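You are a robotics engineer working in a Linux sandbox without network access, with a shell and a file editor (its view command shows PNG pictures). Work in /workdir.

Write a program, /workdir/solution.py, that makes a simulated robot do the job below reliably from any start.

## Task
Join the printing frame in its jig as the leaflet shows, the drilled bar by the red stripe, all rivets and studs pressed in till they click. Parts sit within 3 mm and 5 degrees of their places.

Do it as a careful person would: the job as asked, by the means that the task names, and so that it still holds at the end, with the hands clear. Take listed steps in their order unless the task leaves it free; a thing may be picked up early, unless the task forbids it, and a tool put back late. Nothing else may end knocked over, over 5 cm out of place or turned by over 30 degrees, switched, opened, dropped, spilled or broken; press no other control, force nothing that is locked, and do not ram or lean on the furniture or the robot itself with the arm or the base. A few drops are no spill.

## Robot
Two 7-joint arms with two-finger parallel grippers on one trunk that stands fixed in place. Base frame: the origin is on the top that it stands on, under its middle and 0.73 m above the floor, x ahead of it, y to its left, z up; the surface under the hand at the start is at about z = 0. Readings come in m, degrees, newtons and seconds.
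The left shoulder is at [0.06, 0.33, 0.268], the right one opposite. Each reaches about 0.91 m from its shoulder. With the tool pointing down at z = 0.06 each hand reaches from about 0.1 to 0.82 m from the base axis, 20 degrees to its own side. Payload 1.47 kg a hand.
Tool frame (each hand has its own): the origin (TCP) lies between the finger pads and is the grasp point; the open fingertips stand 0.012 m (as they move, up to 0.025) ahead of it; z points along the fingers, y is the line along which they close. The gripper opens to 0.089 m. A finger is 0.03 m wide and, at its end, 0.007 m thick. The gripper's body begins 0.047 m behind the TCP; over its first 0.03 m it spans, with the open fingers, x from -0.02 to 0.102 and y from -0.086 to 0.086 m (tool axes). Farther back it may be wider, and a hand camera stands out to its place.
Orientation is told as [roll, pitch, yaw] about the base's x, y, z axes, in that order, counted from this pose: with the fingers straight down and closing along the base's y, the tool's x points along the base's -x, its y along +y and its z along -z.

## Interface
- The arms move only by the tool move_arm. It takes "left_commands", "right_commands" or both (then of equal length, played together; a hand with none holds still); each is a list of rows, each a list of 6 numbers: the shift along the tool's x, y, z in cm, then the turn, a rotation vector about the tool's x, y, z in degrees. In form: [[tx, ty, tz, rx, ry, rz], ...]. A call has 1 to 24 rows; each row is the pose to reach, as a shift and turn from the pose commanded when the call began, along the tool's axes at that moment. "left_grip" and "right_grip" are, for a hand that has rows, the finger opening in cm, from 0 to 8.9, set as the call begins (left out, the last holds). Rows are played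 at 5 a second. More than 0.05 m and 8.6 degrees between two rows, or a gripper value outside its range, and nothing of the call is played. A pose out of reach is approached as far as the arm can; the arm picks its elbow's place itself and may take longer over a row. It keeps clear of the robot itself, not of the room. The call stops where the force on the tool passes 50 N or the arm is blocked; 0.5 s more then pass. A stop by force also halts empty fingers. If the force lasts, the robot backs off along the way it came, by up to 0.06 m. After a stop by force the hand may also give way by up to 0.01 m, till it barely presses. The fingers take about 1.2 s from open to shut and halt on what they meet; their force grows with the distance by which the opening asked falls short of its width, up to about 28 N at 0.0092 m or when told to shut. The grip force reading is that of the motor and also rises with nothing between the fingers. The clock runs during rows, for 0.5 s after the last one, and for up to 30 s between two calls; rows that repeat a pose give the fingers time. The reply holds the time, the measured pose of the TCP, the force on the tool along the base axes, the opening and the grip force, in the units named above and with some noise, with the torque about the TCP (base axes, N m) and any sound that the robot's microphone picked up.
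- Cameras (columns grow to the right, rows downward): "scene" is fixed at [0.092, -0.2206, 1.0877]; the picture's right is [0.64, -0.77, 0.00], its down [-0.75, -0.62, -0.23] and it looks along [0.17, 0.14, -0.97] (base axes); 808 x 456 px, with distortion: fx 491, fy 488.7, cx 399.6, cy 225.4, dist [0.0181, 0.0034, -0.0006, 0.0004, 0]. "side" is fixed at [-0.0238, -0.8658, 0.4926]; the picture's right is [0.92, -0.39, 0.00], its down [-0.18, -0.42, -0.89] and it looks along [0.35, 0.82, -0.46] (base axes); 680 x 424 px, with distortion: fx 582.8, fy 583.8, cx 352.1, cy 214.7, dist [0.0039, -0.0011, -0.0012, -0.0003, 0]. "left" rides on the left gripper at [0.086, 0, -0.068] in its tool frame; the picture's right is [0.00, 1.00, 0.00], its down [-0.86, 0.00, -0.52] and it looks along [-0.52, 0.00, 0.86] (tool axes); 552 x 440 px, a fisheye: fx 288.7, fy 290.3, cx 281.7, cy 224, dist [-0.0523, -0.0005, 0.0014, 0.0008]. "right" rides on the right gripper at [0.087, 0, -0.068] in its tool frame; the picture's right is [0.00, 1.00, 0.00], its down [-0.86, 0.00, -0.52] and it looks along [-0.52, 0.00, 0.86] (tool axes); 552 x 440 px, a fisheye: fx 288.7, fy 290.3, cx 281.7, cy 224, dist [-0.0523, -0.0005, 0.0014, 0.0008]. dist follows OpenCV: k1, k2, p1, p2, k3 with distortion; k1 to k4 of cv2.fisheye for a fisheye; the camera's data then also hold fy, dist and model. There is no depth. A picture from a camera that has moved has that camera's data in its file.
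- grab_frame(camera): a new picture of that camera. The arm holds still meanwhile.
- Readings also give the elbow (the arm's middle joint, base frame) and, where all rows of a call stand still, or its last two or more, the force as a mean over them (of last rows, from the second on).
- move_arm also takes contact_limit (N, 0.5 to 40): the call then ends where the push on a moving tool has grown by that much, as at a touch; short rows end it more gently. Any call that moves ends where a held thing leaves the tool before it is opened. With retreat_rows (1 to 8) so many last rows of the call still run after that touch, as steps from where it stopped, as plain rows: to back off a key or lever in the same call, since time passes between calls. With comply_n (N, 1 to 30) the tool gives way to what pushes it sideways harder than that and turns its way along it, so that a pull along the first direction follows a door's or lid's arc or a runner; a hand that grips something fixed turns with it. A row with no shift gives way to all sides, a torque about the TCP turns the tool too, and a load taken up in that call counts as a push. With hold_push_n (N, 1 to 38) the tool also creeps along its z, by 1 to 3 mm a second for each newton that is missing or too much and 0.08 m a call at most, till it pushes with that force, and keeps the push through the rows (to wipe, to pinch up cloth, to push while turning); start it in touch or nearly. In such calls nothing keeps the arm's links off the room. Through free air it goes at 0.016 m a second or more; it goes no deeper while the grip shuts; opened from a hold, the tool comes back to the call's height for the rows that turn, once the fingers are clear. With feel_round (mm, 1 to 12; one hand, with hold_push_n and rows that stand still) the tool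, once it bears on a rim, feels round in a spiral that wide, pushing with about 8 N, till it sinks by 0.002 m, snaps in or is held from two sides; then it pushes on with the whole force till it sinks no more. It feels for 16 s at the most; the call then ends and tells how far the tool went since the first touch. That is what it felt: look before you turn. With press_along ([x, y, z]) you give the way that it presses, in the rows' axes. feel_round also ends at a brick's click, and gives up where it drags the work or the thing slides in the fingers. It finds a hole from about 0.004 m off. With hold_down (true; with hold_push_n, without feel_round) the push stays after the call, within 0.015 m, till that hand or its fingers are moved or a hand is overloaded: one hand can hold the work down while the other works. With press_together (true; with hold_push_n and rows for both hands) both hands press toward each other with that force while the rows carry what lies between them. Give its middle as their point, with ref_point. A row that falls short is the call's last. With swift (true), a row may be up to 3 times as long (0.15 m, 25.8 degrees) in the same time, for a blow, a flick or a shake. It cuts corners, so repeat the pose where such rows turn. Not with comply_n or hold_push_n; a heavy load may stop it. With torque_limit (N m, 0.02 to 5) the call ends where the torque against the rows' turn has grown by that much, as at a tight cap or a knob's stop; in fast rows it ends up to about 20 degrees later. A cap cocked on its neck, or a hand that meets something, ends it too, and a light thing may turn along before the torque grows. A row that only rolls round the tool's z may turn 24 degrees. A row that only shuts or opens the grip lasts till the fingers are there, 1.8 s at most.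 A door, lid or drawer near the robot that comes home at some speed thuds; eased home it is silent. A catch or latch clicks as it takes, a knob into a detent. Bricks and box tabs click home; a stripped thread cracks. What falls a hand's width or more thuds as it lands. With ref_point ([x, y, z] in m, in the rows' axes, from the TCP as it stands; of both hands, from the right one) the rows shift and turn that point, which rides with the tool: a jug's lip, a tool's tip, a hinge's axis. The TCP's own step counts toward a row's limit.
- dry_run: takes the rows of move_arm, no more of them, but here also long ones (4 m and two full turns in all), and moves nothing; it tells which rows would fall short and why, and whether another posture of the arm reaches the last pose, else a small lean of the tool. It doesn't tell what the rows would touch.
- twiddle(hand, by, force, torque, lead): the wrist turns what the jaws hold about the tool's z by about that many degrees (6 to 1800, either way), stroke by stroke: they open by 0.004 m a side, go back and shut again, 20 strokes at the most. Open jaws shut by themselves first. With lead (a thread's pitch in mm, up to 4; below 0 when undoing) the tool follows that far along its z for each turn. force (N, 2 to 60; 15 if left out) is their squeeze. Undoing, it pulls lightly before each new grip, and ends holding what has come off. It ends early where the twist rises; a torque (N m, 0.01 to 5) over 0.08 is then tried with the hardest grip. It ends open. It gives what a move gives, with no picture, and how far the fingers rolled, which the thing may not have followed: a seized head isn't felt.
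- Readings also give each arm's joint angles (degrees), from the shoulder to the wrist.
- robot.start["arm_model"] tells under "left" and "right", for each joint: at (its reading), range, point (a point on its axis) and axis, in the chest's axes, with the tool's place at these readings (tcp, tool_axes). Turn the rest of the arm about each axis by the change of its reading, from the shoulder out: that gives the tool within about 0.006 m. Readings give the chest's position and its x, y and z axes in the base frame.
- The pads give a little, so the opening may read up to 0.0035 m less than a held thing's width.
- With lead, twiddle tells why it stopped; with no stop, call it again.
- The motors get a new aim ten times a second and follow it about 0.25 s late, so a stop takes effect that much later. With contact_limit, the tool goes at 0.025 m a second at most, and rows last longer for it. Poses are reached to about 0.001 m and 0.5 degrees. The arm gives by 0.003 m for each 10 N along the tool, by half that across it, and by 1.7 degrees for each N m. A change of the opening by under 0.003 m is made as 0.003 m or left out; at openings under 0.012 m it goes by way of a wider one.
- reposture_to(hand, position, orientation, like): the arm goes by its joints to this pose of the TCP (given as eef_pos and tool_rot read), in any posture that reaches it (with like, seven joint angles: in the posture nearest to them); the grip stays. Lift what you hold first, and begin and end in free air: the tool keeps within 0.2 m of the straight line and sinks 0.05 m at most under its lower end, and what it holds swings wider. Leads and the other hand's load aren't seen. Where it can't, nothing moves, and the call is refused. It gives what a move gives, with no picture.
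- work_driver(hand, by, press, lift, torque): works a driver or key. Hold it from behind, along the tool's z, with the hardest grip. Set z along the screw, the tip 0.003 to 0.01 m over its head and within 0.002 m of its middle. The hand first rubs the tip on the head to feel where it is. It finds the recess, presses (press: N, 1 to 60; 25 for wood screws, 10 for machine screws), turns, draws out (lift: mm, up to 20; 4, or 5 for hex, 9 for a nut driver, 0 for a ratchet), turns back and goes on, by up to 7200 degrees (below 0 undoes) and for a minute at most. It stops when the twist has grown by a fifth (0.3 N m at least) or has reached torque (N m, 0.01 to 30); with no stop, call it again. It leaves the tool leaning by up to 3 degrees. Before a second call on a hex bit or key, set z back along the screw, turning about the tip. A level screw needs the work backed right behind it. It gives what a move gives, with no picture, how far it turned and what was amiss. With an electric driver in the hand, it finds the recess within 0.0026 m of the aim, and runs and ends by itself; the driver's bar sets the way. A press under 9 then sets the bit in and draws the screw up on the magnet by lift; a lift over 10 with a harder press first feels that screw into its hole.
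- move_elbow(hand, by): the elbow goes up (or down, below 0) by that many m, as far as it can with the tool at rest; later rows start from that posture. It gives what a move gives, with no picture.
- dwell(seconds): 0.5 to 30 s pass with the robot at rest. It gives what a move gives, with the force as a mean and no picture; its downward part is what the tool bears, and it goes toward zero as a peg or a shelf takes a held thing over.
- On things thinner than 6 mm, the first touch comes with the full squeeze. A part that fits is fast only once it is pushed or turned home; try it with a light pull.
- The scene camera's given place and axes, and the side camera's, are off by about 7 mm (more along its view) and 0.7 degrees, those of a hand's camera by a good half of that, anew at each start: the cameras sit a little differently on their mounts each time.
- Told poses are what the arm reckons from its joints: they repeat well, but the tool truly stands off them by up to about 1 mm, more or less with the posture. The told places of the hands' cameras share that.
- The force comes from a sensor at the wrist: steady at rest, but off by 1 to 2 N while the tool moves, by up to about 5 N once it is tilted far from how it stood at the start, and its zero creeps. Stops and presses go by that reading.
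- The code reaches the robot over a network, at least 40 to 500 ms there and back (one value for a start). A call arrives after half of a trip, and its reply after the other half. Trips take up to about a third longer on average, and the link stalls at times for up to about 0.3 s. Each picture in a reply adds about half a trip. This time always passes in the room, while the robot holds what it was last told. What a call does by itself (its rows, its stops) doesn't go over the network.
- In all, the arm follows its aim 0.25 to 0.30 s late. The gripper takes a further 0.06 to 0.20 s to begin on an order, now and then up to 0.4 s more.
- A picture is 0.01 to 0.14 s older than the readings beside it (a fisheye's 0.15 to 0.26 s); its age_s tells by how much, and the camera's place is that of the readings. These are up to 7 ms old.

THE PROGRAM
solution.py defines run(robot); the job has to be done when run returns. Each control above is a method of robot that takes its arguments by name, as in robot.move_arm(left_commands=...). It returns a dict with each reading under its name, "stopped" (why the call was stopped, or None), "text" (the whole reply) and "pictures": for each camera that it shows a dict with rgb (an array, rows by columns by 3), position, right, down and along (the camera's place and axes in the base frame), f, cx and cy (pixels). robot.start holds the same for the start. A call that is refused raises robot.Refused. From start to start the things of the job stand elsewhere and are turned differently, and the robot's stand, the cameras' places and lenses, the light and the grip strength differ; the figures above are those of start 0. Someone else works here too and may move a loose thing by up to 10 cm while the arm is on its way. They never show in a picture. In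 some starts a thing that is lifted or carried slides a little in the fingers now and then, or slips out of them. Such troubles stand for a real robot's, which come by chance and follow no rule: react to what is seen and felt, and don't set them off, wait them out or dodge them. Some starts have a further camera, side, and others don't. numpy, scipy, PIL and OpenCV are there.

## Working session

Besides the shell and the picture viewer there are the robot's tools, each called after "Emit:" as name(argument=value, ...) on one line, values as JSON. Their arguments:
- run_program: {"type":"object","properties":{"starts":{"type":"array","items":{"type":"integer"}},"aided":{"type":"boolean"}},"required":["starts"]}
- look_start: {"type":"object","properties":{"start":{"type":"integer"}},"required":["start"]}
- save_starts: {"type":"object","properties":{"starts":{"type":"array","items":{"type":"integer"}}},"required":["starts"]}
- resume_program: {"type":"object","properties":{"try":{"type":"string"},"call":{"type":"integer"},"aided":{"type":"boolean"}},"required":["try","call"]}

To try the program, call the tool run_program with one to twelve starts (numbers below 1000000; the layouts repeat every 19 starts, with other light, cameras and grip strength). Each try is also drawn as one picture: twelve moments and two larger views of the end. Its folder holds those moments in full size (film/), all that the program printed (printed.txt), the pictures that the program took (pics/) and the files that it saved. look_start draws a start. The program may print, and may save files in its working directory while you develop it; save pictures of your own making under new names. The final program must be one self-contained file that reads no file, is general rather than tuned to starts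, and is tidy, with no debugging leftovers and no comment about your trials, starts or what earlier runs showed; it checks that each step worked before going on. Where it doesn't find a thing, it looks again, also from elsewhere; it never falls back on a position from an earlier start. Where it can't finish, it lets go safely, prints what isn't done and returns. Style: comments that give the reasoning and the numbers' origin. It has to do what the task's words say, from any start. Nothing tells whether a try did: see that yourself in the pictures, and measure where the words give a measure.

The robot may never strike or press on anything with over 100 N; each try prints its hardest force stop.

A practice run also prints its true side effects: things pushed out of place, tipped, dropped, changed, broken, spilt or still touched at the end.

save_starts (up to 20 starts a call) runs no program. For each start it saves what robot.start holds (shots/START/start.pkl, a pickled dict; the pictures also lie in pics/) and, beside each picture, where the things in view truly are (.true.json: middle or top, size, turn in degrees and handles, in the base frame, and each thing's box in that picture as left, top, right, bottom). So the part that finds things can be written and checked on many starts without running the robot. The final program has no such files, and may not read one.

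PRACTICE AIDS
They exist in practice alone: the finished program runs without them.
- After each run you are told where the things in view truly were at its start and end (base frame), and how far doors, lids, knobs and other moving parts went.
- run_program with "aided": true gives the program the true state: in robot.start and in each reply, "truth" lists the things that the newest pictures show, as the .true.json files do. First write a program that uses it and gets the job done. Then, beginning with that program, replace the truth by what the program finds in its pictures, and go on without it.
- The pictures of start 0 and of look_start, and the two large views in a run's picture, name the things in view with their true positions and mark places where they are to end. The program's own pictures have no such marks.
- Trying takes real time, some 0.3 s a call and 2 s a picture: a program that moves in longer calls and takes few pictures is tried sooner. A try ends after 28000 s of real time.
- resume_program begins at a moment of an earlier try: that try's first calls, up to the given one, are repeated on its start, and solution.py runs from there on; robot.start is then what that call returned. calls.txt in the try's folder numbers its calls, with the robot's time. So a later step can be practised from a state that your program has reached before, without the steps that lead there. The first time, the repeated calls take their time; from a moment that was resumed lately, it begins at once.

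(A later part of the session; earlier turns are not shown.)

```bash
cd /workdir && cat src/e_room.py
```

```text
# ---------------------------------------------------------------------------
# The room, and moving in it
# ---------------------------------------------------------------------------

class Trouble(Exception):
    """A step that didn't work out, and the places where a part may have got lost over it."""

    def __init__(self, what, *places):
        super().__init__(what)
        self.places = list(places)


@contextlib.contextmanager
def losing(place):
    """Trouble in here means that a part is lost somewhere near this place."""
    try:
        yield
    except Trouble as trouble:
        trouble.places.append(place)
        raise


# The table stands in a corner. With the robot's stand at its nearest, the walls are 0.55 m to
# the left and 0.75 m ahead. A camera's pole leans back from between the arms, whose own
# columns are 0.1 m thick on feet of 0.13 m.
FIXTURES = Thing("fixtures", [
    box((-900, 900), (540, 900), (-100, 1200), "room"),
    box((740, 900), (-900, 900), (-100, 1200), "room"),
    box((-120, 90), (-50, 50), (0, 120), "room"),
    box((-700, 50), (-40, 40), (0, 1200), "room"),
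    *(turned([(0, 68), (215, 50)], "room", (60, y)) for y in (-330, 330))], np.eye(4))

# Long moves stay above whatever lies on the table, seen or not.
CLUTTER = Thing("clutter", [box((130, 740), (-700, 540), (0, 45), "room")], np.eye(4))

WRIST_BALLS = LINK_BALLS[:, 0] >= 4
OUTER_BALLS = LINK_BALLS[:, 0] >= 2
UPPER_BALLS = LINK_BALLS[:, 0] <= 2
LINK_MARGIN = 8 * MM


def skin(solids, spacing):
    """Points along the edges of solids."""
    points = []
    for solid in solids:
        if not solid.marking:
            points.append(solid.corners)
            for a, b in solid.corners[solid.edges[:, :2]]:
                count = int(np.linalg.norm(b - a) / spacing)
                points.append(a + np.linspace(0, 1, count + 2)[1:-1, None] * (b - a))
    return np.vstack(points)


class Hand:
    """The room that a gripper takes up at some opening, with what it holds, in the tool's frame."""

    def __init__(self, opening, load=None):
        shape = gripper_shape(opening)
        self.thing = Thing("gripper", shape, np.eye(4))
        fingers, body = skin(shape[1:3] + shape[4:6], 6 * MM), skin(shape[:1] + shape[3::3] + shape[7:], 25 * MM)
        held = np.zeros((0, 3)) if load is None else apply(load.T, skin(load.solids, 20 * MM))
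        self.fingers, self.points = fingers, np.vstack([fingers, body, held])
        # The body is known less well than the fingers, and is given 4 mm more.
        self.pads = np.r_[np.zeros(len(fingers)), np.full(len(body), 4 * MM), np.zeros(len(held))]


def hand_shape(opening, empty_hand=functools.cache(Hand)):
    return empty_hand(round(float(opening), 4))


def room_around(points, pads, things, far=0.06):
    """Free room round each stack of points (..., n, 3), as far as `far`."""
    flat, pad = points.reshape(-1, 3), np.broadcast_to(pads, points.shape[:-1]).ravel()
    gap = np.full(len(flat), far)
    for thing in things:
        corners = thing.corners()
        beyond = np.maximum(corners.min(0) - flat, flat - corners.max(0)).max(1)
        near = beyond - pad < far
        if near.any():
            gap[near] = np.minimum(gap[near], np.maximum(thing.gap(flat[near]), beyond[near]) - pad[near])
    return gap.reshape(points.shape[:-1]).min(-1)


def room_between(points, pads, balls, radii, far=0.06):
    """Free room between each stack of points (m, n, 3) and each stack of balls (m or 1, k, 3)."""
    squared = ((points ** 2).sum(2)[:, :, None] + (balls ** 2).sum(2)[:, None]
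               - 2 * points @ np.swapaxes(balls, 1, 2))
    return np.minimum((np.sqrt(np.maximum(squared, 0)) - radii - np.reshape(pads, (-1, 1))).min((1, 2)), far)


def hand_room(T, hand, things):
    """Free room round a hand at the tool pose T: to the table and the things."""
    points = apply(T, hand.points)
    room = min((points[:, 2] - hand.pads).min(), room_around(points, hand.pads, [FIXTURES, *things]))
    # Small things could stand between those points, so they are also tried against the solids.
    for thing in things:
        if thing.kind in PINS and np.linalg.norm(thing.position - T[:3, 3]) < 0.25:
            room = min(room, hand.thing.at(T).gap(thing.corners()).min())
    return room


def cheapest(options):
    """The best of some options (cost, label, planner), as (label, plan), or None.

    A planner gives None or (further cost, plan). It is slow, so it is asked only while its option
    could still win.
    """
    best, least = None, np.inf
    for cost, label, planner in sorted(options, key=lambda option: option[0]):
        if cost + 0.3 > least:
            break
        plan = planner()
        if plan and cost + plan[0] < least:
            best, least = (label, plan[1]), cost + plan[0]
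    return best


class Arm:
    """One arm: its readings, its camera, and moves that are checked against the known things."""

    def __init__(self, robot, name, scene):
        self.robot, self.name, self.scene = robot, name, scene
        self.linkage = Linkage(robot.start, name)
        self.side = 1 if name == "left" else -1
        self.other = None
        self.load = None  # the held thing, at its pose in the tool's frame
        self.tries = 0  # at putting it in
        self.read(robot.start)
        self.aim = self.T  # the commanded pose, from which rows are counted
        picture = robot.start["pictures"][name]
        self.camera = Camera(picture["rgb"])
        self.first_view = View(self.camera, picture, self.T, self.opening)
        self.told_mount = inv(self.T) @ self.first_view.told

    def read(self, reply):
        name = self.name
        axes = Rotation.from_euler("xyz", reply[name + "_tool_rot"], degrees=True).as_matrix() @ DOWN
        self.T = pose(reply[name + "_eef_pos"], axes)
        self.q = np.array(reply[name + "_joint angles"], float)
        self.opening = max(0.0, reply[name + "_width"])
        self.squeeze = reply[name + "_finger_force"]
        self.force = np.array(reply[name + "_ft_force"], float)
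        self.reply = reply

    def call(self, control, **arguments):
        reply = getattr(self.robot, control)(**arguments)
        self.read(reply)
        self.other.read(reply)
        if self.load and self.opening < 4 * MM:
            load, self.load, self.aim = self.load, None, self.T
            raise Trouble("the %s has slipped out of the fingers" % load.kind, apply(self.T, load.position))
        return reply

    def look(self):
        self.call("dwell", seconds=0.5)  # a picture is up to 0.26 s old, and the arm swings out first
        picture = self.robot.grab_frame(camera=self.name)["pictures"][self.name]
        view = View(self.camera, picture, self.T, self.opening)
        view.tool = view.told @ inv(self.told_mount)  # finer than the reading, which is rounded
        view.held = [self.load.at(view.tool @ self.load.T)] if self.load else []
        return view

    def hand(self):
        return Hand(self.opening, self.load)

    # -- planning

    def link_room(self, postures, hand, things):
        """Free room round the links, and between the hand and both arms, for each posture."""
        balls, radii = self.linkage.balls(postures), LINK_BALLS[:, 4]
        tools = self.linkage.tools(postures)
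        points = hand.points[::4] @ np.swapaxes(tools[:, :3, :3], 1, 2) + tools[:, None, :3, 3]
        pads, padded = hand.pads[::4], radii + LINK_MARGIN
        other_balls = self.other.linkage.balls(self.other.q)
        other_hand = apply(self.other.T, hand_shape(self.other.opening).points[::4])[None]
        return np.min([
            (balls[..., 2] - padded).min(1),
            room_around(balls[:, OUTER_BALLS][:, 2:], padded[OUTER_BALLS][2:], [FIXTURES, *things]),
            room_between(balls[:, WRIST_BALLS], radii[WRIST_BALLS], balls[:, UPPER_BALLS], radii[UPPER_BALLS]),
            room_between(points, pads, balls[:, ~WRIST_BALLS], radii[~WRIST_BALLS]),
            room_between(balls, padded, other_balls, padded),
            room_between(points, pads, other_balls, padded),
            room_between(other_hand, 0, balls, padded)], axis=0)

    def path_room(self, postures, hand, things):
        """Free room round the whole arm at each posture of a path."""
        tools = self.linkage.tools(postures)
        points = hand.points[::2] @ np.swapaxes(tools[:, :3, :3], 1, 2) + tools[:, None, :3, 3]
        other_hand = hand_shape(self.other.opening).thing.at(self.other.T)
        return np.min([(points[..., 2] - hand.pads[::2]).min(1),
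                       room_around(points, hand.pads[::2], [FIXTURES, other_hand, *things]),
                       self.link_room(postures, hand, things)], axis=0)

    def strain(self, postures):
        """How awkward postures are. Plain ones, far from the limits, are the most predictable."""
        q = np.atleast_2d(postures)
        twisted = (q[:, 0] / 120) ** 2 + (q[:, 2] / 70) ** 2 + (q[:, 4] / 120) ** 2
        return twisted + (np.maximum(25 - self.linkage.slack(q), 0) / 15) ** 2

    def choose(self, poses, hand, things, start=None):
        """Cost and postures for tool poses that are to follow one another by straight moves, or None.

        The last pose is the tight one: the posture is chosen there, and followed backward.
        """
        candidates = self.linkage.postures(poses[-1])
        candidates = candidates[self.linkage.slack(candidates) > 3]
        if not len(candidates):
            return None
        # A roll of the wrist is a harmless move and counts little.
        way = np.abs(candidates - (self.q if start is None else start)) * [1, 1, 1, 1, 1, 1, 0.25]
        cost = self.strain(candidates) + way.max(1) / 120
        order = np.argsort(cost)[:120:2]
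        candidates, cost = candidates[order], cost[order]
        room = self.link_room(candidates, hand, things)
        cost = cost + 2 * (np.maximum(0.03 - room, 0) / 0.03) ** 2
        for k in [k for k in np.argsort(cost) if room[k] > 0][:8:2]:
            chain = [candidates[k]]
            for T in poses[-2::-1]:
                q = self.linkage.follow(chain[0], T)
                if q is None or self.linkage.slack(q) < 3 or self.link_room(q, hand, things)[0] < 0:
                    break
                chain.insert(0, q)
            else:
                return cost[k], chain
        return None

    def plan_reach(self, T, opening, things, lift, start=None):
        """Cost and postures for coming down by `lift` to a tool pose at this opening, or None."""
        hand = hand_shape(opening)
        if hand_room(T, hand, things) < 0.8 * MM:
            return None
        # Little room under the fingertips is normal; little room beside them is a risk.
        room = min(hand_room(shifted(T, height * Z), hand, things) for height in (5 * MM, 15 * MM, 30 * MM))
        choice = room > 0.8 * MM and self.choose([shifted(T, lift * Z), T], hand, things, start)
        return (choice[0] + 3 * max(1 - room / (5 * MM), 0) ** 2, choice[1]) if choice else None

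    def route(self, goal, things):
        """Postures to pass on the way to the goal, so that moves by the joints touch nothing."""
        hand = self.hand()
        ends = self.path_room(np.array([self.q, goal]), hand, things)

        def open_way(a, b):
            share = np.linspace(0, 1, int(np.abs(b - a).max() / 4) + 3)
            path = a + share[:, None] * (b - a)
            # 20 mm of room are asked for, less only near an end that has less itself.
            need = np.min([np.full(len(path), 0.02)]
                          + [room - 2 * MM + 0.0005 * np.abs(path - end).max(1)
                             for room, end in zip(ends, (self.q, goal))], axis=0)
            return (self.path_room(path, hand, things) >= need).all()

        def raised(q, by):
            return self.linkage.follow(q, shifted(self.linkage.tools(q)[0], by * Z))

        if open_way(self.q, goal):
            return [goal]
        for height in (0.05, 0.1, 0.17):
            way = [self.q, raised(self.q, height), raised(goal, height), goal]
            if all(q is not None and self.linkage.slack(q) > 2 for q in way[1:3]):
                if all(open_way(a, b) for a, b in zip(way, way[1:])):
                    return way[1:]
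        # Failing that, two trees of postures grow from both ends till they meet.
        random = np.random.default_rng(0)
        trees = [[[self.q]], [[goal]]]
        for attempt in range(400):
            aim = self.q + random.random() * (goal - self.q) + random.normal(0, 10 + attempt / 8, 7)
            if self.linkage.slack(aim) < 5 or self.path_room(aim[None], hand, things)[0] < 0.03:
                continue
            reached = []
            for tree in trees:
                branch = min(tree, key=lambda way: np.abs(way[-1] - aim).sum())
                if open_way(branch[-1], aim):
                    tree.append(branch + [aim])
                    reached.append(tree[-1])
            if len(reached) == 2:
                return reached[0][1:] + reached[1][-2::-1]
        raise Trouble("the %s arm finds no free way" % self.name)

    # -- moving

    def swing(self, goal, splits=3):
        """One move by the joints. The robot refuses wide arcs, so those are cut in two."""
        T = self.linkage.tools(goal)[0]
        try:
            reply = self.call("reposture_to", hand=self.name, position=T[:3, 3].tolist(), like=goal.tolist(),
                              orientation=Rotation.from_matrix(T[:3, :3] @ DOWN).as_euler("xyz", True).tolist())
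        except self.robot.Refused as refusal:
            if not splits:
                raise Trouble("a move of the %s arm is refused: %s" % (self.name, refusal))
            self.swing((self.q + goal) / 2, splits - 1)
            return self.swing(goal, splits - 1)
        self.aim = self.T if reply["stopped"] else T
        if reply["stopped"]:
            raise Trouble("the %s arm was stopped: %s" % (self.name, reply["stopped"]))

    def travel(self, goal):
        if np.abs(goal - self.q).max() > 0.5:
            for q in self.route(goal, [CLUTTER, *self.scene.things()]):
                self.swing(q)

    def parked(self):
        return self.side * self.T[1, 3] > 0.42 and self.T[2, 3] > 0.24

    def park(self):
        """Takes the hand up and out to its own side, out of the other's way."""
        hand, things = self.hand(), self.scene.things()
        poses = [looking_down((0.33, 0.44 * self.side, 0.26), yaw * self.side) for yaw in (60, 120, 180)]
        best = cheapest((0, T, lambda T=T: self.choose([T], hand, things)) for T in poses)
        if best:
            self.travel(best[1][0])

    def line(self, T, stride=0.025, opening=None, rest=0, **options):
        """A straight move of the tool in rows `stride` long. Returns why it stopped, if it did."""
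        start = self.aim
        distance, turn = apart(start, T)
        count = int(np.clip(np.ceil(distance / stride), 1, 24 - rest))
        count = max(count, int(np.ceil(max(distance / 0.045, turn / 6))))
        rows = []
        for k in range(1, count + 1):
            local = inv(start) @ between(start, T, k / count)
            rows.append([*(100 * local[:3, 3]), *Rotation.from_matrix(local[:3, :3]).as_rotvec(degrees=True)])
        arguments = {self.name + "_commands": np.array(rows + rows[-1:] * rest).tolist(), **options}
        if opening is not None:
            arguments[self.name + "_grip"] = 100 * opening
        stopped = self.call("move_arm", **arguments)["stopped"]
        if stopped and distance > 0:  # the commanded pose stays on the line, as far as the tool got
            T = between(start, T, (self.T[:3, 3] - start[:3, 3]) @ (T[:3, 3] - start[:3, 3]) / distance ** 2)
        self.aim = T if apart(self.T, T)[0] < 4 * MM else self.T
        return stopped

    def set_opening(self, opening):
        self.line(self.aim, opening=opening)

    def feel(self, T, stride=1.2 * MM, limit=3):
        """A slow straight move that ends at a light touch. Returns whether there was one."""
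        return bool(self.line(T, stride, contact_limit=limit))

    def move(self, T):
        """A straight move through free air."""
        stopped = self.line(T)
        if stopped:
            raise Trouble("the %s arm was stopped: %s" % (self.name, stopped))

    def ease(self, T, limit=8):
        """A straight move close to things, which should touch none of them."""
        if self.feel(T, 5 * MM, limit):
            raise Trouble("the %s hand met something" % self.name)

    def let_go(self, opening):
        """Opens the fingers, and returns what they held."""
        part, self.load = self.load.at(self.T @ self.load.T), None
        self.set_opening(opening)
        return part

    def back_off(self):
        """Takes the hand straight up if it is down among the things."""
        low = apply(self.T, self.hand().points)[:, 2].min()
        if low < 0.06:
            self.feel(shifted(self.aim, (0.08 - low) * Z), 4 * MM, 30)

    # -- looking

    def facing(self, target, yaw, pitch, distance):
        """The tool pose that puts a point 8 degrees above the picture's middle, clear of the fingers."""
        R = looking_down(target, yaw, pitch)[:3, :3]
        ray = R @ self.told_mount[:3, :3] @ rot(X, 8) @ Z
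        return pose(target - distance * ray - R @ self.told_mount[:3, 3], R)

    def inspect(self, target, distance, pitches, turn=0):
        """Pictures of a point, one for each pitch of the tool, from sides as far apart as is handy."""
        views, taken, hand, things = [], [], self.hand(), self.scene.things()
        large = [thing for thing in things if thing.gap(target) > 2 * MM]
        for pitch in pitches:
            options = []
            for yaw, farther in itertools.product(np.arange(turn, turn + 360, 30), (1, 1.3)):
                T = self.facing(target, yaw, pitch, distance * farther)
                if hand_room(T, hand, [CLUTTER, *things]) < 0.015:
                    continue
                sight = target + np.linspace(0, 0.7, 40)[:, None] * (apply(T, self.told_mount[:3, 3]) - target)
                alike = sum(np.exp(-(((yaw - other + 180) % 360 - 180) / 55) ** 2) for other in taken)
                options.append((4 * alike + 3 * (farther - 1) + 3 * (room_around(sight, 0, large) < 0), yaw, T))
            best = cheapest((cost, (yaw, T), lambda T=T: self.choose([T], hand, things)) for cost, yaw, T in options)
            if best:
                (yaw, _), chain = best
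                self.travel(chain[0])
                taken.append(yaw)
                views.append(self.look())
        if not views:
            raise Trouble("the %s arm can't look at %s" % (self.name, np.round(target, 2)))
        return views
```

```bash
cd /workdir && cat src/a_geom.py src/b_shapes.py src/bb_parts.py; cat dev/base.py dev/rec.py dev/mk.sh dev/sum.sh dev/ed.py
```

```text
import collections
import contextlib
import functools
import itertools
import re

import cv2
import numpy as np
from scipy.spatial import ConvexHull
from scipy.spatial.transform import Rotation

MM = 0.001
X, Y, Z = np.eye(3)
DOWN = np.diag([-1.0, 1.0, -1.0])  # tool axes at roll = pitch = yaw = 0


# ---------------------------------------------------------------------------
# Poses: 4 x 4 matrices in the base frame, in metres and degrees
# ---------------------------------------------------------------------------

def unit(v):
    return v / np.linalg.norm(v, axis=-1, keepdims=True)


def rot(axis, degrees):
    return Rotation.from_rotvec(unit(np.asarray(axis, float)) * np.radians(degrees)).as_matrix()


def pose(position=(0, 0, 0), axes=np.eye(3)):
    T = np.eye(4)
    T[:3, :3], T[:3, 3] = axes, position
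    return T


def inv(T):
    return pose(-T[:3, :3].T @ T[:3, 3], T[:3, :3].T)


def apply(T, points):
    return np.asarray(points, float) @ T[:3, :3].T + T[:3, 3]


def nudge(twist):
    """The pose for a shift (m) and a rotation vector (rad)."""
    return pose(twist[:3], Rotation.from_rotvec(twist[3:]).as_matrix())


def shifted(T, by):
    return pose(T[:3, 3] + by, T[:3, :3])


def between(A, B, share):
    turn = Rotation.from_matrix(A[:3, :3].T @ B[:3, :3]).as_rotvec()
    return pose(A[:3, 3] + share * (B[:3, 3] - A[:3, 3]),
                A[:3, :3] @ Rotation.from_rotvec(share * turn).as_matrix())


def apart(A, B):
    """Distance and angle between two poses."""
    return (np.linalg.norm(A[:3, 3] - B[:3, 3]),
            np.degrees(Rotation.from_matrix(A[:3, :3].T @ B[:3, :3]).magnitude()))


def angle(a, b):
    return np.degrees(np.arccos(np.clip(unit(a) @ unit(b), -1, 1)))


def axes_from(z, y):
    """Right-handed axes with this z, and with y as near to the given one as may be."""
    z = unit(np.asarray(z, float))
    x = unit(np.cross(y, z))
    return np.column_stack([x, np.cross(z, x), z])


def upright(x, y, z, yaw):
    return pose((x, y, z), rot(Z, yaw))


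def looking_down(position, yaw, pitch=0.0):
    return pose(position, rot(Z, yaw) @ rot(Y, pitch) @ DOWN)


# ---------------------------------------------------------------------------
# Shapes: every thing is a few convex solids
# ---------------------------------------------------------------------------

class Solid:
    """A convex body of one material. A marking (hole, stripe) takes up no room."""

    def __init__(self, corners_mm, material, marking=False):
        self.corners, self.material, self.marking = np.array(corners_mm, float) * MM, material, marking
        hull = ConvexHull(self.corners)
        _, first, face = np.unique(np.round(hull.equations, 6) + 0.0, axis=0,
                                   return_index=True, return_inverse=True)
        self.planes, face = hull.equations[first], face.ravel()
        # An edge: its two corners and the two faces that meet in it.
        self.edges = np.array([(*np.delete(triangle, k), face[i], face[other])
                               for i, triangle in enumerate(hull.simplices)
                               for k, other in enumerate(hull.neighbors[i]) if face[i] < face[other]])
        self.middle = self.corners.mean(0)
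        self.radius = np.linalg.norm(self.corners - self.middle, axis=1).max()

    def entry(self, origin, rays):
        """How far each ray runs till it enters the solid; infinite where it misses."""
        result = np.full(len(rays), np.inf)
        offset = self.middle - origin
        near = offset @ offset - (rays @ offset) ** 2 < self.radius ** 2
        if near.any():
            slope = rays[near] @ self.planes[:, :3].T
            t = -(self.planes[:, :3] @ origin + self.planes[:, 3]) / np.where(slope == 0, 1e-12, slope)
            enter, leave = np.where(slope < 0, t, 0).max(1), np.where(slope >= 0, t, np.inf).min(1)
            result[near] = np.where(enter < leave, enter, np.inf)
        return result

    def gap(self, points):
        """Distance from the solid, negative inside; beside its edges somewhat too small."""
        return (points @ self.planes[:, :3].T + self.planes[:, 3]).max(-1)


def box(xs, ys, zs, material, marking=False):
    return Solid(list(itertools.product(xs, ys, zs)), material, marking)


def turned(profile, material, at=(0, 0), marking=False):
    """A body of revolution about z from (z, radius) pairs."""
    around = np.radians(np.arange(0, 360, 15))
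    return Solid([(at[0] + r * np.cos(a), at[1] + r * np.sin(a), z) for z, r in profile for a in around],
                 material, marking)


class Thing:
    """A shape at a pose."""

    def __init__(self, kind, solids, T):
        self.kind, self.solids, self.T = kind, solids, T

    @property
    def position(self):
        return self.T[:3, 3]

    def at(self, T):
        return Thing(self.kind, self.solids, T)

    def corners(self):
        return apply(self.T, np.vstack([solid.corners for solid in self.solids if not solid.marking]))

    def gap(self, points):
        local = apply(inv(self.T), points)
        return np.min([solid.gap(local) for solid in self.solids if not solid.marking], axis=0)


def fingertip(opening):
    """How far the fingertips stand ahead of the TCP: they swing on links 55 mm long."""
    return np.sqrt(0.055 ** 2 - (opening / 2 - 0.009) ** 2) - 0.0299


def finger_shape(opening):
    """Pad, blade and rib of the fingers' ends, in the tool's frame, as the hand's camera shows them."""
    half, tip = opening / 2 / MM, fingertip(opening) / MM
    return [box((-wide, wide), (side * (half + inner), side * (half + outer)), (tip - 40, tip - short), "black")
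            for wide, inner, outer, short in ((13.9, 0.1, 2, 2), (16.4, 2, 7, 3.2), (8.4, 7, 13.9, 12.3))
            for side in (-1, 1)]


def gripper_shape(opening, with_camera=True):
    """The gripper in the tool's frame, from the manual's figures and the pictures of it."""
    half, tip = opening / 2 / MM, fingertip(opening) / MM
    solids = [Solid([(x, y, -47) for x in (-20, 20) for y in (-50, 50)]
                    + [(x, y, -77) for x in (-22, 22) for y in (-56, 56)]
                    + [(x, y, -150) for x in (-39, 39) for y in (-45, 45)], "gripper")]
    for side in (-1, 1):
        solids.append(box((-15, 15), (side * half, side * (half + 7)), (tip - 40, tip), "gripper"))
        solids.append(Solid([(x, side * (half + y), tip - z) for x in (-8, 8)
                             for y, z in ((7, 12), (14, 12), (7, 40), (14, 40))], "gripper"))
        solids.append(Solid([(x, side * (half + y), tip - z) for x in (-16, 16)
                             for y, z in ((0, 40), (17, 39), (34, 56), (36, 66))]
                            + [(x, side * y, -70) for x in (-16, 16) for y in (10, 60)], "gripper"))
    if with_camera:
        solids.append(box((68, 110), (-18, 18), (-98, -50), "gripper"))
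        solids.append(Solid([(x, y, z) for y in (-8, 8)
                             for x, z in ((30, -150), (30, -125), (80, -80), (100, -95))], "gripper"))
    return solids


# Sizes in mm, measured in calibrated pictures and by touch.
# The jig: its x runs along the long bars, and the red stripe lies toward +y. Eight yellow stops
# with a lead-in stand 1.3 mm clear of the frame, which is 260 x 210 mm.
PLATE = 12


def jig_shape():
    solids = [box((-149.7, 149.7), (-124.8, 124.8), (0, PLATE), "plate"),
              box((-70.2, 70.2), (111, 121.3), (PLATE, PLATE + 0.3), "red", True)]
    section = [(1.3, PLATE), (10.9, PLATE), (10.9, 30), (3.7, 30), (1.3, 26.3)]
    for i, j in itertools.product((-1, 1), repeat=2):
        solids.append(Solid([(i * x, j * (105 + y), z) for x in (93.5, 128.9) for y, z in section], "yellow"))
        solids.append(Solid([(i * (130 + x), j * y, z) for y in (68.6, 103.8) for x, z in section], "yellow"))
    return solids


def hole(x, y, z, radius=4):
    return turned([(z - 0.05, radius), (z + 0.05, radius)], "hole", (x, y), True)


def bar_shape(half, tongue_side, bore, drilled=()):
    """A bar as it lies in the frame: 26 mm wide, 24 mm high, with a half lap at each end."""
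    solids = [box((26.6 - half, half - 26.6), (-13, 13), (-12, 12), "wood")]
    for end in (-1, 1):
        faces = (tongue_side * 0.1, tongue_side * 12)
        solids.append(box((end * (half - 26.6), end * half), (-13, 13), faces, "wood"))
        solids += [hole(end * (half - 13), 0, z, bore / 2) for z in faces]
    return solids + [hole(x, 0, z) for x in drilled for z in (-12, 12)]


def pin_shape(material, head, length):
    """A rivet or stud: its origin lies under the head, and its shank points along -z."""
    return [turned(head, material), turned([(0, 3.8), (2.3 - length, 3.8), (-length, 2.45)], material)]


def pin_size(pin):
    """The width of a pin's head and the length of its shank."""
    return 2 * pin.solids[0].corners[:, 0].max(), -pin.solids[1].corners[:, 2].min()


def half_length(bar):
    return np.abs(bar.solids[1].corners[:, 0]).max()


JIG = jig_shape()
BARS = {"drilled bar": bar_shape(130, -1, 8, (-50, 50)),
        "plain bar": bar_shape(130, -1, 8),
        "short bar": bar_shape(105, 1, 9)}
BOARD_HOLES = [(x, y, 33) for x in (-30, 30) for y in (-65, 0, 65)]
RIVET_BOARD = [box((-70, 70), (-110, 110), (0, 9), "timber"), box((-50, 50), (-90, 90), (9, 33), "wood"),
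               *(hole(*at) for at in BOARD_HOLES)]
PINS = {"rivet": pin_shape("black", [(0, 7.85), (8.7, 7.85), (9.7, 7.25)], 21),
        "stud": pin_shape("red", [(0, 9.9), (11.3, 9.9), (19.6, 5.9)], 14)}
HEAD_MIDDLE = 5 * MM
# The leaflet stands like an easel; its origin is the middle of its foot, and it leans toward +y.
LEAFLET = [Solid([(x, y, z) for x in (-210, 210) for y, z in ((0, 0), (138, 265), (192, 0))], "paper")]
import sys,pickle,glob,json,os,time
_s=''.join(open(f).read() for f in sorted(glob.glob('/workdir/src/[a-y]*.py'))); open('/workdir/v/all_src.py','w').write(_s); exec(compile(_s,'/workdir/v/all_src.py','exec'))
np.set_printoptions(precision=4,suppress=True,linewidth=170)
def draw(view,things,k=2,crop=None,meas=True):
    im=np.clip(view.colour[:,:,::-1]*150,0,255).astype(np.uint8); im=cv2.resize(im,None,fx=k,fy=k,interpolation=cv2.INTER_CUBIC)
    for t in things:
        o=Outline(view,t,[u for u in things if u is not t]).measure(3)
        for p,h in zip(o.pixel,o.hits()):
            cv2.circle(im,tuple(np.round(((p+0.5)*k-0.5)*16).astype(int)),16,(0,255,0) if h>0.4 else (255,0,255),-1,cv2.LINE_AA,4)
    cs,_=cv2.findContours(cv2.resize(view.clear(),None,fx=k,fy=k).astype(np.uint8),cv2.RETR_LIST,cv2.CHAIN_APPROX_NONE); cv2.drawContours(im,cs,-1,(255,128,0),1)
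    if crop is not None:
        P,s=crop; c=(view.project(np.array(P))+0.5)*k; im=cv2.getRectSubPix(im,(s,s),(float(c[0]),float(c[1])))
    return im
def mosaic(ims,n,name='/workdir/v/a.png'):
    ims=list(ims)
    while len(ims)%n: ims.append(ims[0]*0)
    cv2.imwrite(name,np.vstack([np.hstack(ims[i:i+n]) for i in range(0,len(ims),n)]))
def dimfit(groups,fn,par,free,reaches=(8,6,4,3,3,3),cams=True):
    """groups: list of (thing, freedom, views, others); fits poses, camera mounts and shape parameters"""
    cl=list({id(v.camera):v.camera for g in groups for v in g[2]}.values()) if cams else []
    n=len(free)+6*len(groups)+6*len(cl)
    for reach in reaches:
        base=fn(**par); D=[[ (b.corners-a.corners)/0.01 for a,b in zip(base,fn(**{**par,k:par[k]+0.01}))] for k in free]
        H=np.zeros((n,n)); g=np.zeros(n); E=[]
        for gi,(t,fr,views,oth) in enumerate(groups):
            t.solids=base
            for v in views:
                o=Outline(v,t,oth).measure(reach)
                if not len(o.local): continue
                e,rate,w=o.errors(); J=np.zeros((len(e),n)); rl=rate@t.T[:3,:3]
                for si,s in enumerate(base):
                    m=o.solid==si
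                    if not m.any(): continue
                    i0,i1=s.edges[o.edge[m],0],s.edges[o.edge[m],1]
                    f=(np.linalg.norm(o.local[m]-s.corners[i0],axis=1)/np.linalg.norm(s.corners[i1]-s.corners[i0],axis=1))[:,None]
                    for k in range(len(free)): J[m,k]=((D[k][si][i0]*(1-f)+D[k][si][i1]*f)*rl[m]).sum(1)
                a=len(free)+6*gi; J[:,a:a+6]=np.hstack([rl,np.cross(o.local,rl)])*np.array(fr)
                if cams:
                    a=len(free)+6*len(groups)+6*[id(c) for c in cl].index(id(v.camera)); rc=rate@v.T[:3,:3]
                    J[:,a:a+6]=-np.hstack([rc,np.cross(apply(inv(v.T),w),rc)])
                W=o.weights(e,reach); H+=(J.T*W)@J; g+=(J.T*W)@e; E+=list(o.hits())
        H+=np.diag(np.r_[[0.3]*len(free),([4e4]*3+[100]*3)*(len(groups)+len(cl))]); x=np.linalg.solve(H,g)
        for k,name in enumerate(free): par[name]+=x[k]
        for gi,G in enumerate(groups): a=len(free)+6*gi; G[0].T=G[0].T@nudge(x[a:a+6])
        for ci,c in enumerate(cl): a=len(free)+6*len(groups)+6*ci; c.mount=c.mount@nudge(x[a:a+6])
    for G in groups: G[0].solids=fn(**par)
    print('hits %.2f'%np.mean(E),{k:round(float(v),2) for k,v in par.items()})
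    return par
def tw(T): return np.r_[T[:3,3]*1000,Rotation.from_matrix(T[:3,:3]).as_rotvec(degrees=True)].round(2)
def load(run):
    D=pickle.load(open(glob.glob(f'/workdir/runs/{run}*/log.pkl')[0],'rb')); st=D['start']
    C={h:Camera(st['pictures'][h]['rgb']) for h in ('left','right')}; V=[]
    def tool(r,h): return pose(r[h+'_eef_pos'],Rotation.from_euler('xyz',r[h+'_tool_rot'],degrees=True).as_matrix()@DOWN)
    M={h:inv(tool(st,h))@View(C[h],st['pictures'][h],None,0).told for h in C}
    for l in D['log']:
        h=l['cam']; p=dict(l['pic']); p['rgb']=cv2.imdecode(p['rgb'],1)
        if h not in C: V.append(p); continue
        v=View(C[h],p,None,l['read'][h+'_width']); v.tool=v.told@inv(M[h]); v.hand=h; v.truth=l['truth']; v.read=l['read']; v.n=l['n']; V.append(v)
    return st,C,V
def loadcal(n,run='007'):
    st,C,V=load(f'{run}_start{n}'); M,JT=pickle.load(open('/workdir/v/mounts.pkl','rb'))[n]
    for h in C: C[h].mount=M[h]
    return st,[v for v in V if v.hand=='left'],[v for v in V if v.hand=='right'],JT
SH={**BARS,**PINS,'jig':JIG,'board':RIVET_BOARD,'leaflet':LEAFLET}
def loadrun(run,ck=None):
    """views with calibrated cameras and the things of a checkpoint"""
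    d=glob.glob(f'/workdir/runs/{run}*')[0]; st,C,V=load(run)
    cks=sorted(glob.glob(d+'/ck_*.pkl'),key=lambda f:int(f.split('_')[-1][:-4]))
    K=pickle.load(open(cks[-1] if ck is None else f'{d}/ck_{ck}.pkl' if isinstance(ck,int) else ck,'rb'))
    for h in C: C[h].mount=K['arms'][h]['mount']
    up=lambda t: None if t is None else BACK_OF_TABLE if t=='back' else Thing(t[0],SH[t[0]],t[1])
    sc=Scene(); sc.jig,sc.board,sc.leaflet=up(K['jig']),up(K['board']),up(K['leaflet']); sc.loose=[up(t) for t in K['loose']]; sc.built={k:up(t) for k,t in K['built'].items()}
    return st,V,sc
def note(*a): print(*a)
class Fake:
    class Refused(Exception): pass
    def __init__(s,n): s.start=pickle.load(open(f'/workdir/shots/{n}/start.pkl','rb'))
def fakejob(n):
    job=Job(Fake(n)); sc=job.scene
    tr=json.load(open(glob.glob(f'/workdir/shots/{n}/**/*scene.true.json',recursive=True)[0]))['things']
    for f in glob.glob(f'/workdir/shots/{n}/**/*.true.json',recursive=True):
        tr+=[t for t in json.load(open(f))['things'] if not any(t['centre']==u['centre'] for u in tr)]
    job.truth=tr
    for t in tr:
        T=upright(*t['centre'][:2],0,t['yaw'])
        if 'jig' in t['name']: sc.jig=Thing('jig',JIG,T)
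        if 'leaflet' in t['name']: sc.leaflet=Thing('leaflet',LEAFLET,T@pose((0,-0.096,0)))
        if 'rivet board' in t['name']: sc.board=Thing('board',RIVET_BOARD,T)
    for a in (job.left,job.right):
        T=looking_down((0.33,0.44*a.side,0.26),120*a.side); q=a.linkage.postures(T); a.q=q[a.strain(q).argmin()]; a.T=a.aim=T
    return job


import pickle as _pk, time as _tm
class Recorder:
    """Development only: logs calls and keeps the pictures."""
    def __init__(s, robot, quiet=False):
        s.r=robot; s.start=robot.start; s.Refused=robot.Refused; s.log=[]; s.n=0; s.last=robot.start; s.t0=_tm.time(); s.lines=[]; s.quiet=quiet
    def say(s,*a):
        s.lines.append(' '.join(str(x) for x in a))
        if not s.quiet: print(*a)
    def __getattr__(s, name):
        def f(**kw):
            try: r=getattr(s.r,name)(**kw)
            except s.Refused as e:
                s.say('  [refused %s: %s]'%(name,e)); raise
            s.n+=1
            if name=='grab_frame':
                c=kw['camera']; p=dict(r['pictures'][c]); p['rgb']=cv2.imencode('.png',p['rgb'])[1]
                s.log.append(dict(n=s.n,cam=c,pic=p,truth=r.get('truth'),read={k:v for k,v in s.last.items() if k not in('pictures','text','truth','arm_model')}))
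                s.say('  [%d picture %d %s]'%(s.n,len(s.log)-1,c))
            elif 'left_eef_pos' in r:
                s.last=r; h=kw.get('hand') or ('left' if 'left_commands' in kw else 'right')
                extra=[l.replace('the force on the tool changed by as much as was asked; the commanded pose now lies on the row\'s line, as far along as the tool got','touch') for l in r['text'].split('\n') if not re.match(r'(t:|left_|right_|chest|left joints|right joints)',l)]
                opt={k:(np.round(v,2).tolist()) for k,v in kw.items() if k not in('hand','position','orientation','left_commands','right_commands','like')}
                dq=' dq=%.0f'%np.abs(np.array(kw['like'])-r[h+'_joint angles']).max() if 'like' in kw else ''
                s.say('  [%d %s %s t=%.0f/%.0f p=%s r=%s F=%s w=%.1f/%.0f q=%s%s %s %s]'%(s.n,name[:4],h[0],r['t'],_tm.time()-s.t0,np.round(np.array(r[h+'_eef_pos'])*1000,1).tolist(),r[h+'_tool_rot'],r[h+'_ft_force'],r[h+'_width']*1000,r[h+'_finger_force'],np.round(r[h+'_joint angles']).astype(int).tolist(),dq,opt or '',' | '.join(extra)))
            return r
        return f
    def save(s):
        _pk.dump(dict(start=s.start,log=s.log),open('log.pkl','wb')); open('trace.txt','w').write('\n'.join(s.lines)+'\n')


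def tw(T): return np.r_[T[:3,3]*1000,Rotation.from_matrix(T[:3,:3]).as_rotvec(degrees=True)].round(1).tolist()
def note(*a): REC.say('  #',REC.n,*a)
_SH={**BARS,**PINS,'jig':JIG,'board':RIVET_BOARD,'leaflet':LEAFLET}
def checkpoint(job,tag):
    pk=lambda t: None if t is None else (t.kind,t.T) if t is not BACK_OF_TABLE else 'back'
    sc=job.scene
    st=dict(jig=pk(sc.jig),board=pk(sc.board),leaflet=pk(sc.leaflet),loose=[pk(t) for t in sc.loose],built={k:pk(t) for k,t in sc.built.items()},
        arms={a.name:dict(mount=a.camera.mount,grey=a.camera.grey,aim=a.aim,load=pk(a.load),told_mount=a.told_mount,tries=a.tries) for a in job.arms},
        job=dict(done=job.done,attempts=job.attempts-collections.Counter([tag]),leads=job.leads,bearings={k:[] for k in job.bearings},in_doubt=job.in_doubt,closed_up=job.closed_up,misses=job.misses),n=REC.n)
    _pk.dump(st,open('ck_%d.pkl'%REC.n,'wb')); note('=====',tag,job.attempts[tag],'t=%.0f'%REC.last['t'])
def restore(job,st):
    up=lambda t: None if t is None else BACK_OF_TABLE if t=='back' else Thing(t[0],_SH[t[0]],t[1])
    sc=job.scene; sc.jig,sc.board,sc.leaflet=up(st['jig']),up(st['board']),up(st['leaflet']); sc.loose=[up(t) for t in st['loose']]; sc.built={k:up(t) for k,t in st['built'].items()}
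    for a in job.arms:
        d=st['arms'][a.name]; a.camera.mount,a.camera.grey,a.aim,a.load,a.told_mount,a.tries=d['mount'],d['grey'],d['aim'],up(d['load']),d['told_mount'],d.get('tries',0)
    vars(job).update(st.get('job',{})); REC.n=st.get('n',0)
_run=run
def run(robot):
    global REC
    REC=Recorder(robot,True)
    try: go(REC)
    except Exception:
        import traceback; REC.say(traceback.format_exc()); raise
    finally: REC.save()
go=_run
_line=Arm.line
def line(self,T,*a,**k):
    r=_line(self,T,*a,**k); REC.lines[-1]+=' err=%s'%np.r_[(self.T[:3,3]-self.aim[:3,3])*1000,Rotation.from_matrix(self.T[:3,:3]@self.aim[:3,:3].T).as_rotvec(degrees=True)].round(1).tolist(); return r
Arm.line=line
# usage: mk.sh [extra dev file] [checkpoint path]
cd /workdir; cat src/[a-z]*.py dev/rec.py > solution.py
if [ -n "$2" ]; then python - "$2" >> solution.py <<'PY'
import sys,base64
print("import base64\nCK=_pk.loads(base64.b64decode(%r))"%base64.b64encode(open(sys.argv[1],'rb').read()).decode())
print("_init=Job.__init__\ndef _new(s,r): _init(s,r); restore(s,CK)\nJob.__init__=_new")
PY
fi
if [ -n "$1" ] && [ "$1" != "-" ]; then cat dev/$1.py >> solution.py; fi
python -m pyflakes solution.py 2>/dev/null | grep -v "imported but"; python -c "import ast;ast.parse(open('solution.py').read())"
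# usage: sum.sh run-prefix
for d in /workdir/runs/$1*; do echo "== $d"; grep "TROUBLE\|Traceback\|Error\|lay down\| drag \|refused\|heard: thud" $d/trace.txt | sed 's/.*heard: thud.*/  THUD/' | cut -c1-150; tail -1 $d/printed.txt; done
def sub(f,a,b):
    f=f if '/' in f else [g for g in __import__('glob').glob('/workdir/src/*.py') if g.split('/')[-1].startswith(f+'_')][0]
    s=open(f).read(); assert s.count(a)==1,(f,a,s.count(a)); open(f,'w').write(s.replace(a,b))
```

```bash
cd /workdir && grep -n "lay down\|TROUBLE\|take \|in hand\|survey\|width \|# [0-9]* at" runs/011_start12/trace.txt | cut -c1-260 | head -70; ls runs/011_start12 runs/011_start12/film | head -60
```

```text
55:  # 48 survey [0.32 0.28 0.02] [('plain bar', [284.7, 195.6, 19.8, -0.3, 1.1, 177.6]), ('short bar', [287.2, 253.5, 19.9, -0.1, 2.4, 177.6]), ('drilled bar', [289.6, 312.0, 20.1, 0.0, -0.2, 177.6]), ('short bar', [257.8, 436.1, 11.8, -88.5, 0.1, -0.1])]
56:  # 48 take drilled bar [-37.4, 0.0, 32.0] [ 0.21 -0.    0.98] opening 44.0 tool [-0.21  0.01 -0.98]
65:  # 55 width 25.9 of 26.0
73:  # 62 in hand [-0.7 -0.1 -1. ] [0.1, -0.3, 0.1] support 0.62
78:  # 65 in hand [-0.  -0.  -0.1] [0.1, 0.0, -0.0] support 0.68
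93:  # 73 take plain bar [-38.0, 0.0, 21.0] [-0.  0.  1.] opening 44.0 tool [ 0. -0. -1.]
102:  # 80 width 25.9 of 26.0
108:  # 85 in hand [-0.5 -0.1 -1.4] [0.1, -0.3, -0.0] support 0.85
113:  # 88 in hand [ 0.1 -0.  -0.3] [0.0, -0.0, 0.0] support 0.84
128:  # 96 take short bar [-13.0, 0.0, 21.0] [-0.  0.  1.] opening 44.0 tool [ 0. -0. -1.]
137:  # 103 width 25.9 of 26.0
143:  # 108 in hand [ 0.2 -0.1 -2.5] [-0.0, 0.1, -0.1] support 0.79
148:  # 111 in hand [-0.2  0.1  0.8] [0.0, -0.5, 0.1] support 0.70
163:  # 119 take short bar [-0.0, -0.0, 28.0] [ 0. -1.  0.] opening 44.0 tool [-0.  0. -1.]
172:  # 126 width 24.0 of 24.0
175:  # 128 lay down [308.2, 4.0, 29.5] [-0.82  0.    0.57] fall 0.0 tool [-0.57  0.   -0.82]
179:  # 131 at -0.8213383798869739
197:  # 146 survey [0.31 0.   0.02] [('short bar', [297.7, 4.5, 24.3, 69.7, 69.8, 69.0])]
198:  # 146 take short bar [0.0, 0.0, 28.0] [ 0.  1. -0.] opening 44.0 tool [-0.  0. -1.]
207:  # 153 width 24.0 of 24.0
210:  # 155 lay down [308.2, 4.0, 29.5] [-0.82  0.    0.57] fall 0.0 tool [-0.57  0.   -0.82]
214:  # 158 at -0.48508164527801684
232:  # 173 survey [0.31 0.   0.02] [('short bar', [297.5, 4.0, 24.2, 68.8, 68.6, 69.7])]
233:  # 173 take short bar [0.0, 0.0, 28.0] [-0.  1. -0.] opening 44.0 tool [ 0.  0. -1.]
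242:  # 180 width 24.0 of 24.0
245:  # 182 lay down [308.2, 4.0, 29.5] [-0.82  0.    0.57] fall 0.0 tool [-0.57  0.   -0.82]
249:  # 185 at -0.5415185466530609
267:  # 200 survey [0.31 0.   0.02] [('short bar', [297.9, 4.9, 24.4, 68.9, 68.7, 69.5])]
268:  # 200 take short bar [0.0, 0.0, 28.0] [-0.  1. -0.] opening 44.0 tool [ 0.  0. -1.]
277:  # 207 width 24.0 of 24.0
280:  # 209 lay down [308.2, 4.0, 29.5] [-0.82  0.    0.57] fall 0.0 tool [-0.57  0.   -0.82]
284:  # 212 at -0.6458311346299525
302:  # 227 survey [0.31 0.   0.02] [('short bar', [297.5, 4.4, 24.8, 70.0, 69.8, 68.8])]
303:  # 227 take short bar [0.0, 0.0, 28.0] [-0.  1. -0.] opening 44.0 tool [ 0.  0. -1.]
312:  # 234 width 24.0 of 24.0
315:  # 236 lay down [308.2, 4.0, 29.5] [-0.82  0.    0.57] fall 0.0 tool [-0.57  0.   -0.82]
321:  # 241 at -0.17188601020966254
339:  # 256 survey [0.31 0.   0.02] [('short bar', [297.1, 4.3, 24.4, 69.0, 68.9, 69.5])]
340:  # 256 take short bar [0.0, 0.0, 28.0] [ 0.  1. -0.] opening 44.0 tool [ 0.  0. -1.]
349:  # 263 width 24.0 of 24.0
352:  # 265 lay down [308.2, 4.0, 29.5] [-0.82  0.    0.57] fall 0.0 tool [-0.57  0.   -0.82]
356:  # 268 at -0.5219077678683126
374:  # 283 survey [0.31 0.   0.02] [('short bar', [297.2, 4.5, 24.3, 69.5, 69.4, 69.1])]
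375:  # 283 take short bar [0.0, 0.0, 28.0] [-0.  1. -0.] opening 44.0 tool [ 0.  0. -1.]
384:  # 290 width 24.0 of 24.0
387:  # 292 lay down [308.2, 4.0, 29.5] [-0.82  0.    0.57] fall 0.0 tool [-0.57  0.   -0.82]
393:  # 297 at -0.4503491840370591
411:  # 312 survey [0.31 0.   0.02] [('short bar', [297.2, 4.7, 24.1, 68.3, 68.5, 70.0])]
412:  # 312 take short bar [0.0, 0.0, 28.0] [-0.  1. -0.] opening 44.0 tool [-0.  0. -1.]
421:  # 319 width 24.0 of 24.0
424:  # 321 lay down [308.2, 4.0, 29.5] [-0.82  0.    0.57] fall 0.0 tool [-0.57  0.   -0.82]
428:  # 324 at -0.6972735782544565
446:  # 339 survey [0.31 0.   0.02] [('short bar', [297.0, 4.4, 24.5, 69.2, 69.2, 69.3])]
447:  # 339 take short bar [0.0, 0.0, 28.0] [ 0.  1. -0.] opening 44.0 tool [ 0.  0. -1.]
456:  # 346 width 24.0 of 24.0
459:  # 348 lay down [308.2, 4.0, 29.5] [-0.82  0.    0.57] fall 0.0 tool [-0.57  0.   -0.82]
463:  # 351 at -0.41962086741213767
481:  # 366 survey [0.31 0.   0.02] [('short bar', [296.0, 5.0, 24.0, 68.3, 68.5, 69.9])]
482:  # 366 take short bar [0.0, 0.0, 28.0] [-0. -1. -0.] opening 44.0 tool [ 0. -0. -1.]
491:  # 373 width 24.0 of 24.0
494:  # 375 lay down [308.2, 4.0, 29.5] [-0.82  0.    0.57] fall 0.0 tool [-0.57  0.   -0.82]
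498:  # 378 at -0.58139331676154
516:  # 393 survey [0.31 0.   0.02] [('short bar', [297.4, 3.6, 24.5, 68.4, 68.5, 69.7])]
517:  # 393 take short bar [0.0, 0.0, 28.1] [-0. -1. -0.] opening 44.0 tool [-0. -0. -1.]
526:  # 400 width 24.0 of 24.0
529:  # 402 lay down [308.2, 4.0, 29.5] [-0.82  0.    0.57] fall 0.0 tool [-0.57  0.   -0.82]
533:  # 405 at -0.4051878728387609
551:  # 420 survey [0.31 0.   0.02] [('short bar', [293.5, 3.4, 24.3, 69.2, 68.9, 69.2])]
552:  # 420 take short bar [0.0, 0.0, 28.0] [ 0. -1. -0.] opening 44.0 tool [-0. -0. -1.]
561:  # 427 width 24.0 of 24.0
runs/011_start12:
calls.txt
ck_0.pkl
ck_119.pkl
ck_134.pkl
ck_161.pkl
ck_188.pkl
ck_215.pkl
ck_244.pkl
ck_271.pkl
ck_300.pkl
ck_327.pkl
ck_354.pkl
ck_381.pkl
ck_408.pkl
ck_435.pkl
ck_464.pkl
ck_491.pkl
ck_518.pkl
ck_73.pkl
ck_96.pkl
film
film.png
log.pkl
pics
printed.txt
solution.py
trace.txt

runs/011_start12/film:
00_0s.png
01_44s.png
02_83s.png
03_131s.png
04_190s.png
05_264s.png
06_337s.png
07_478s.png
08_654s.png
09_811s.png
10_947s.png
11_1061s.png
```

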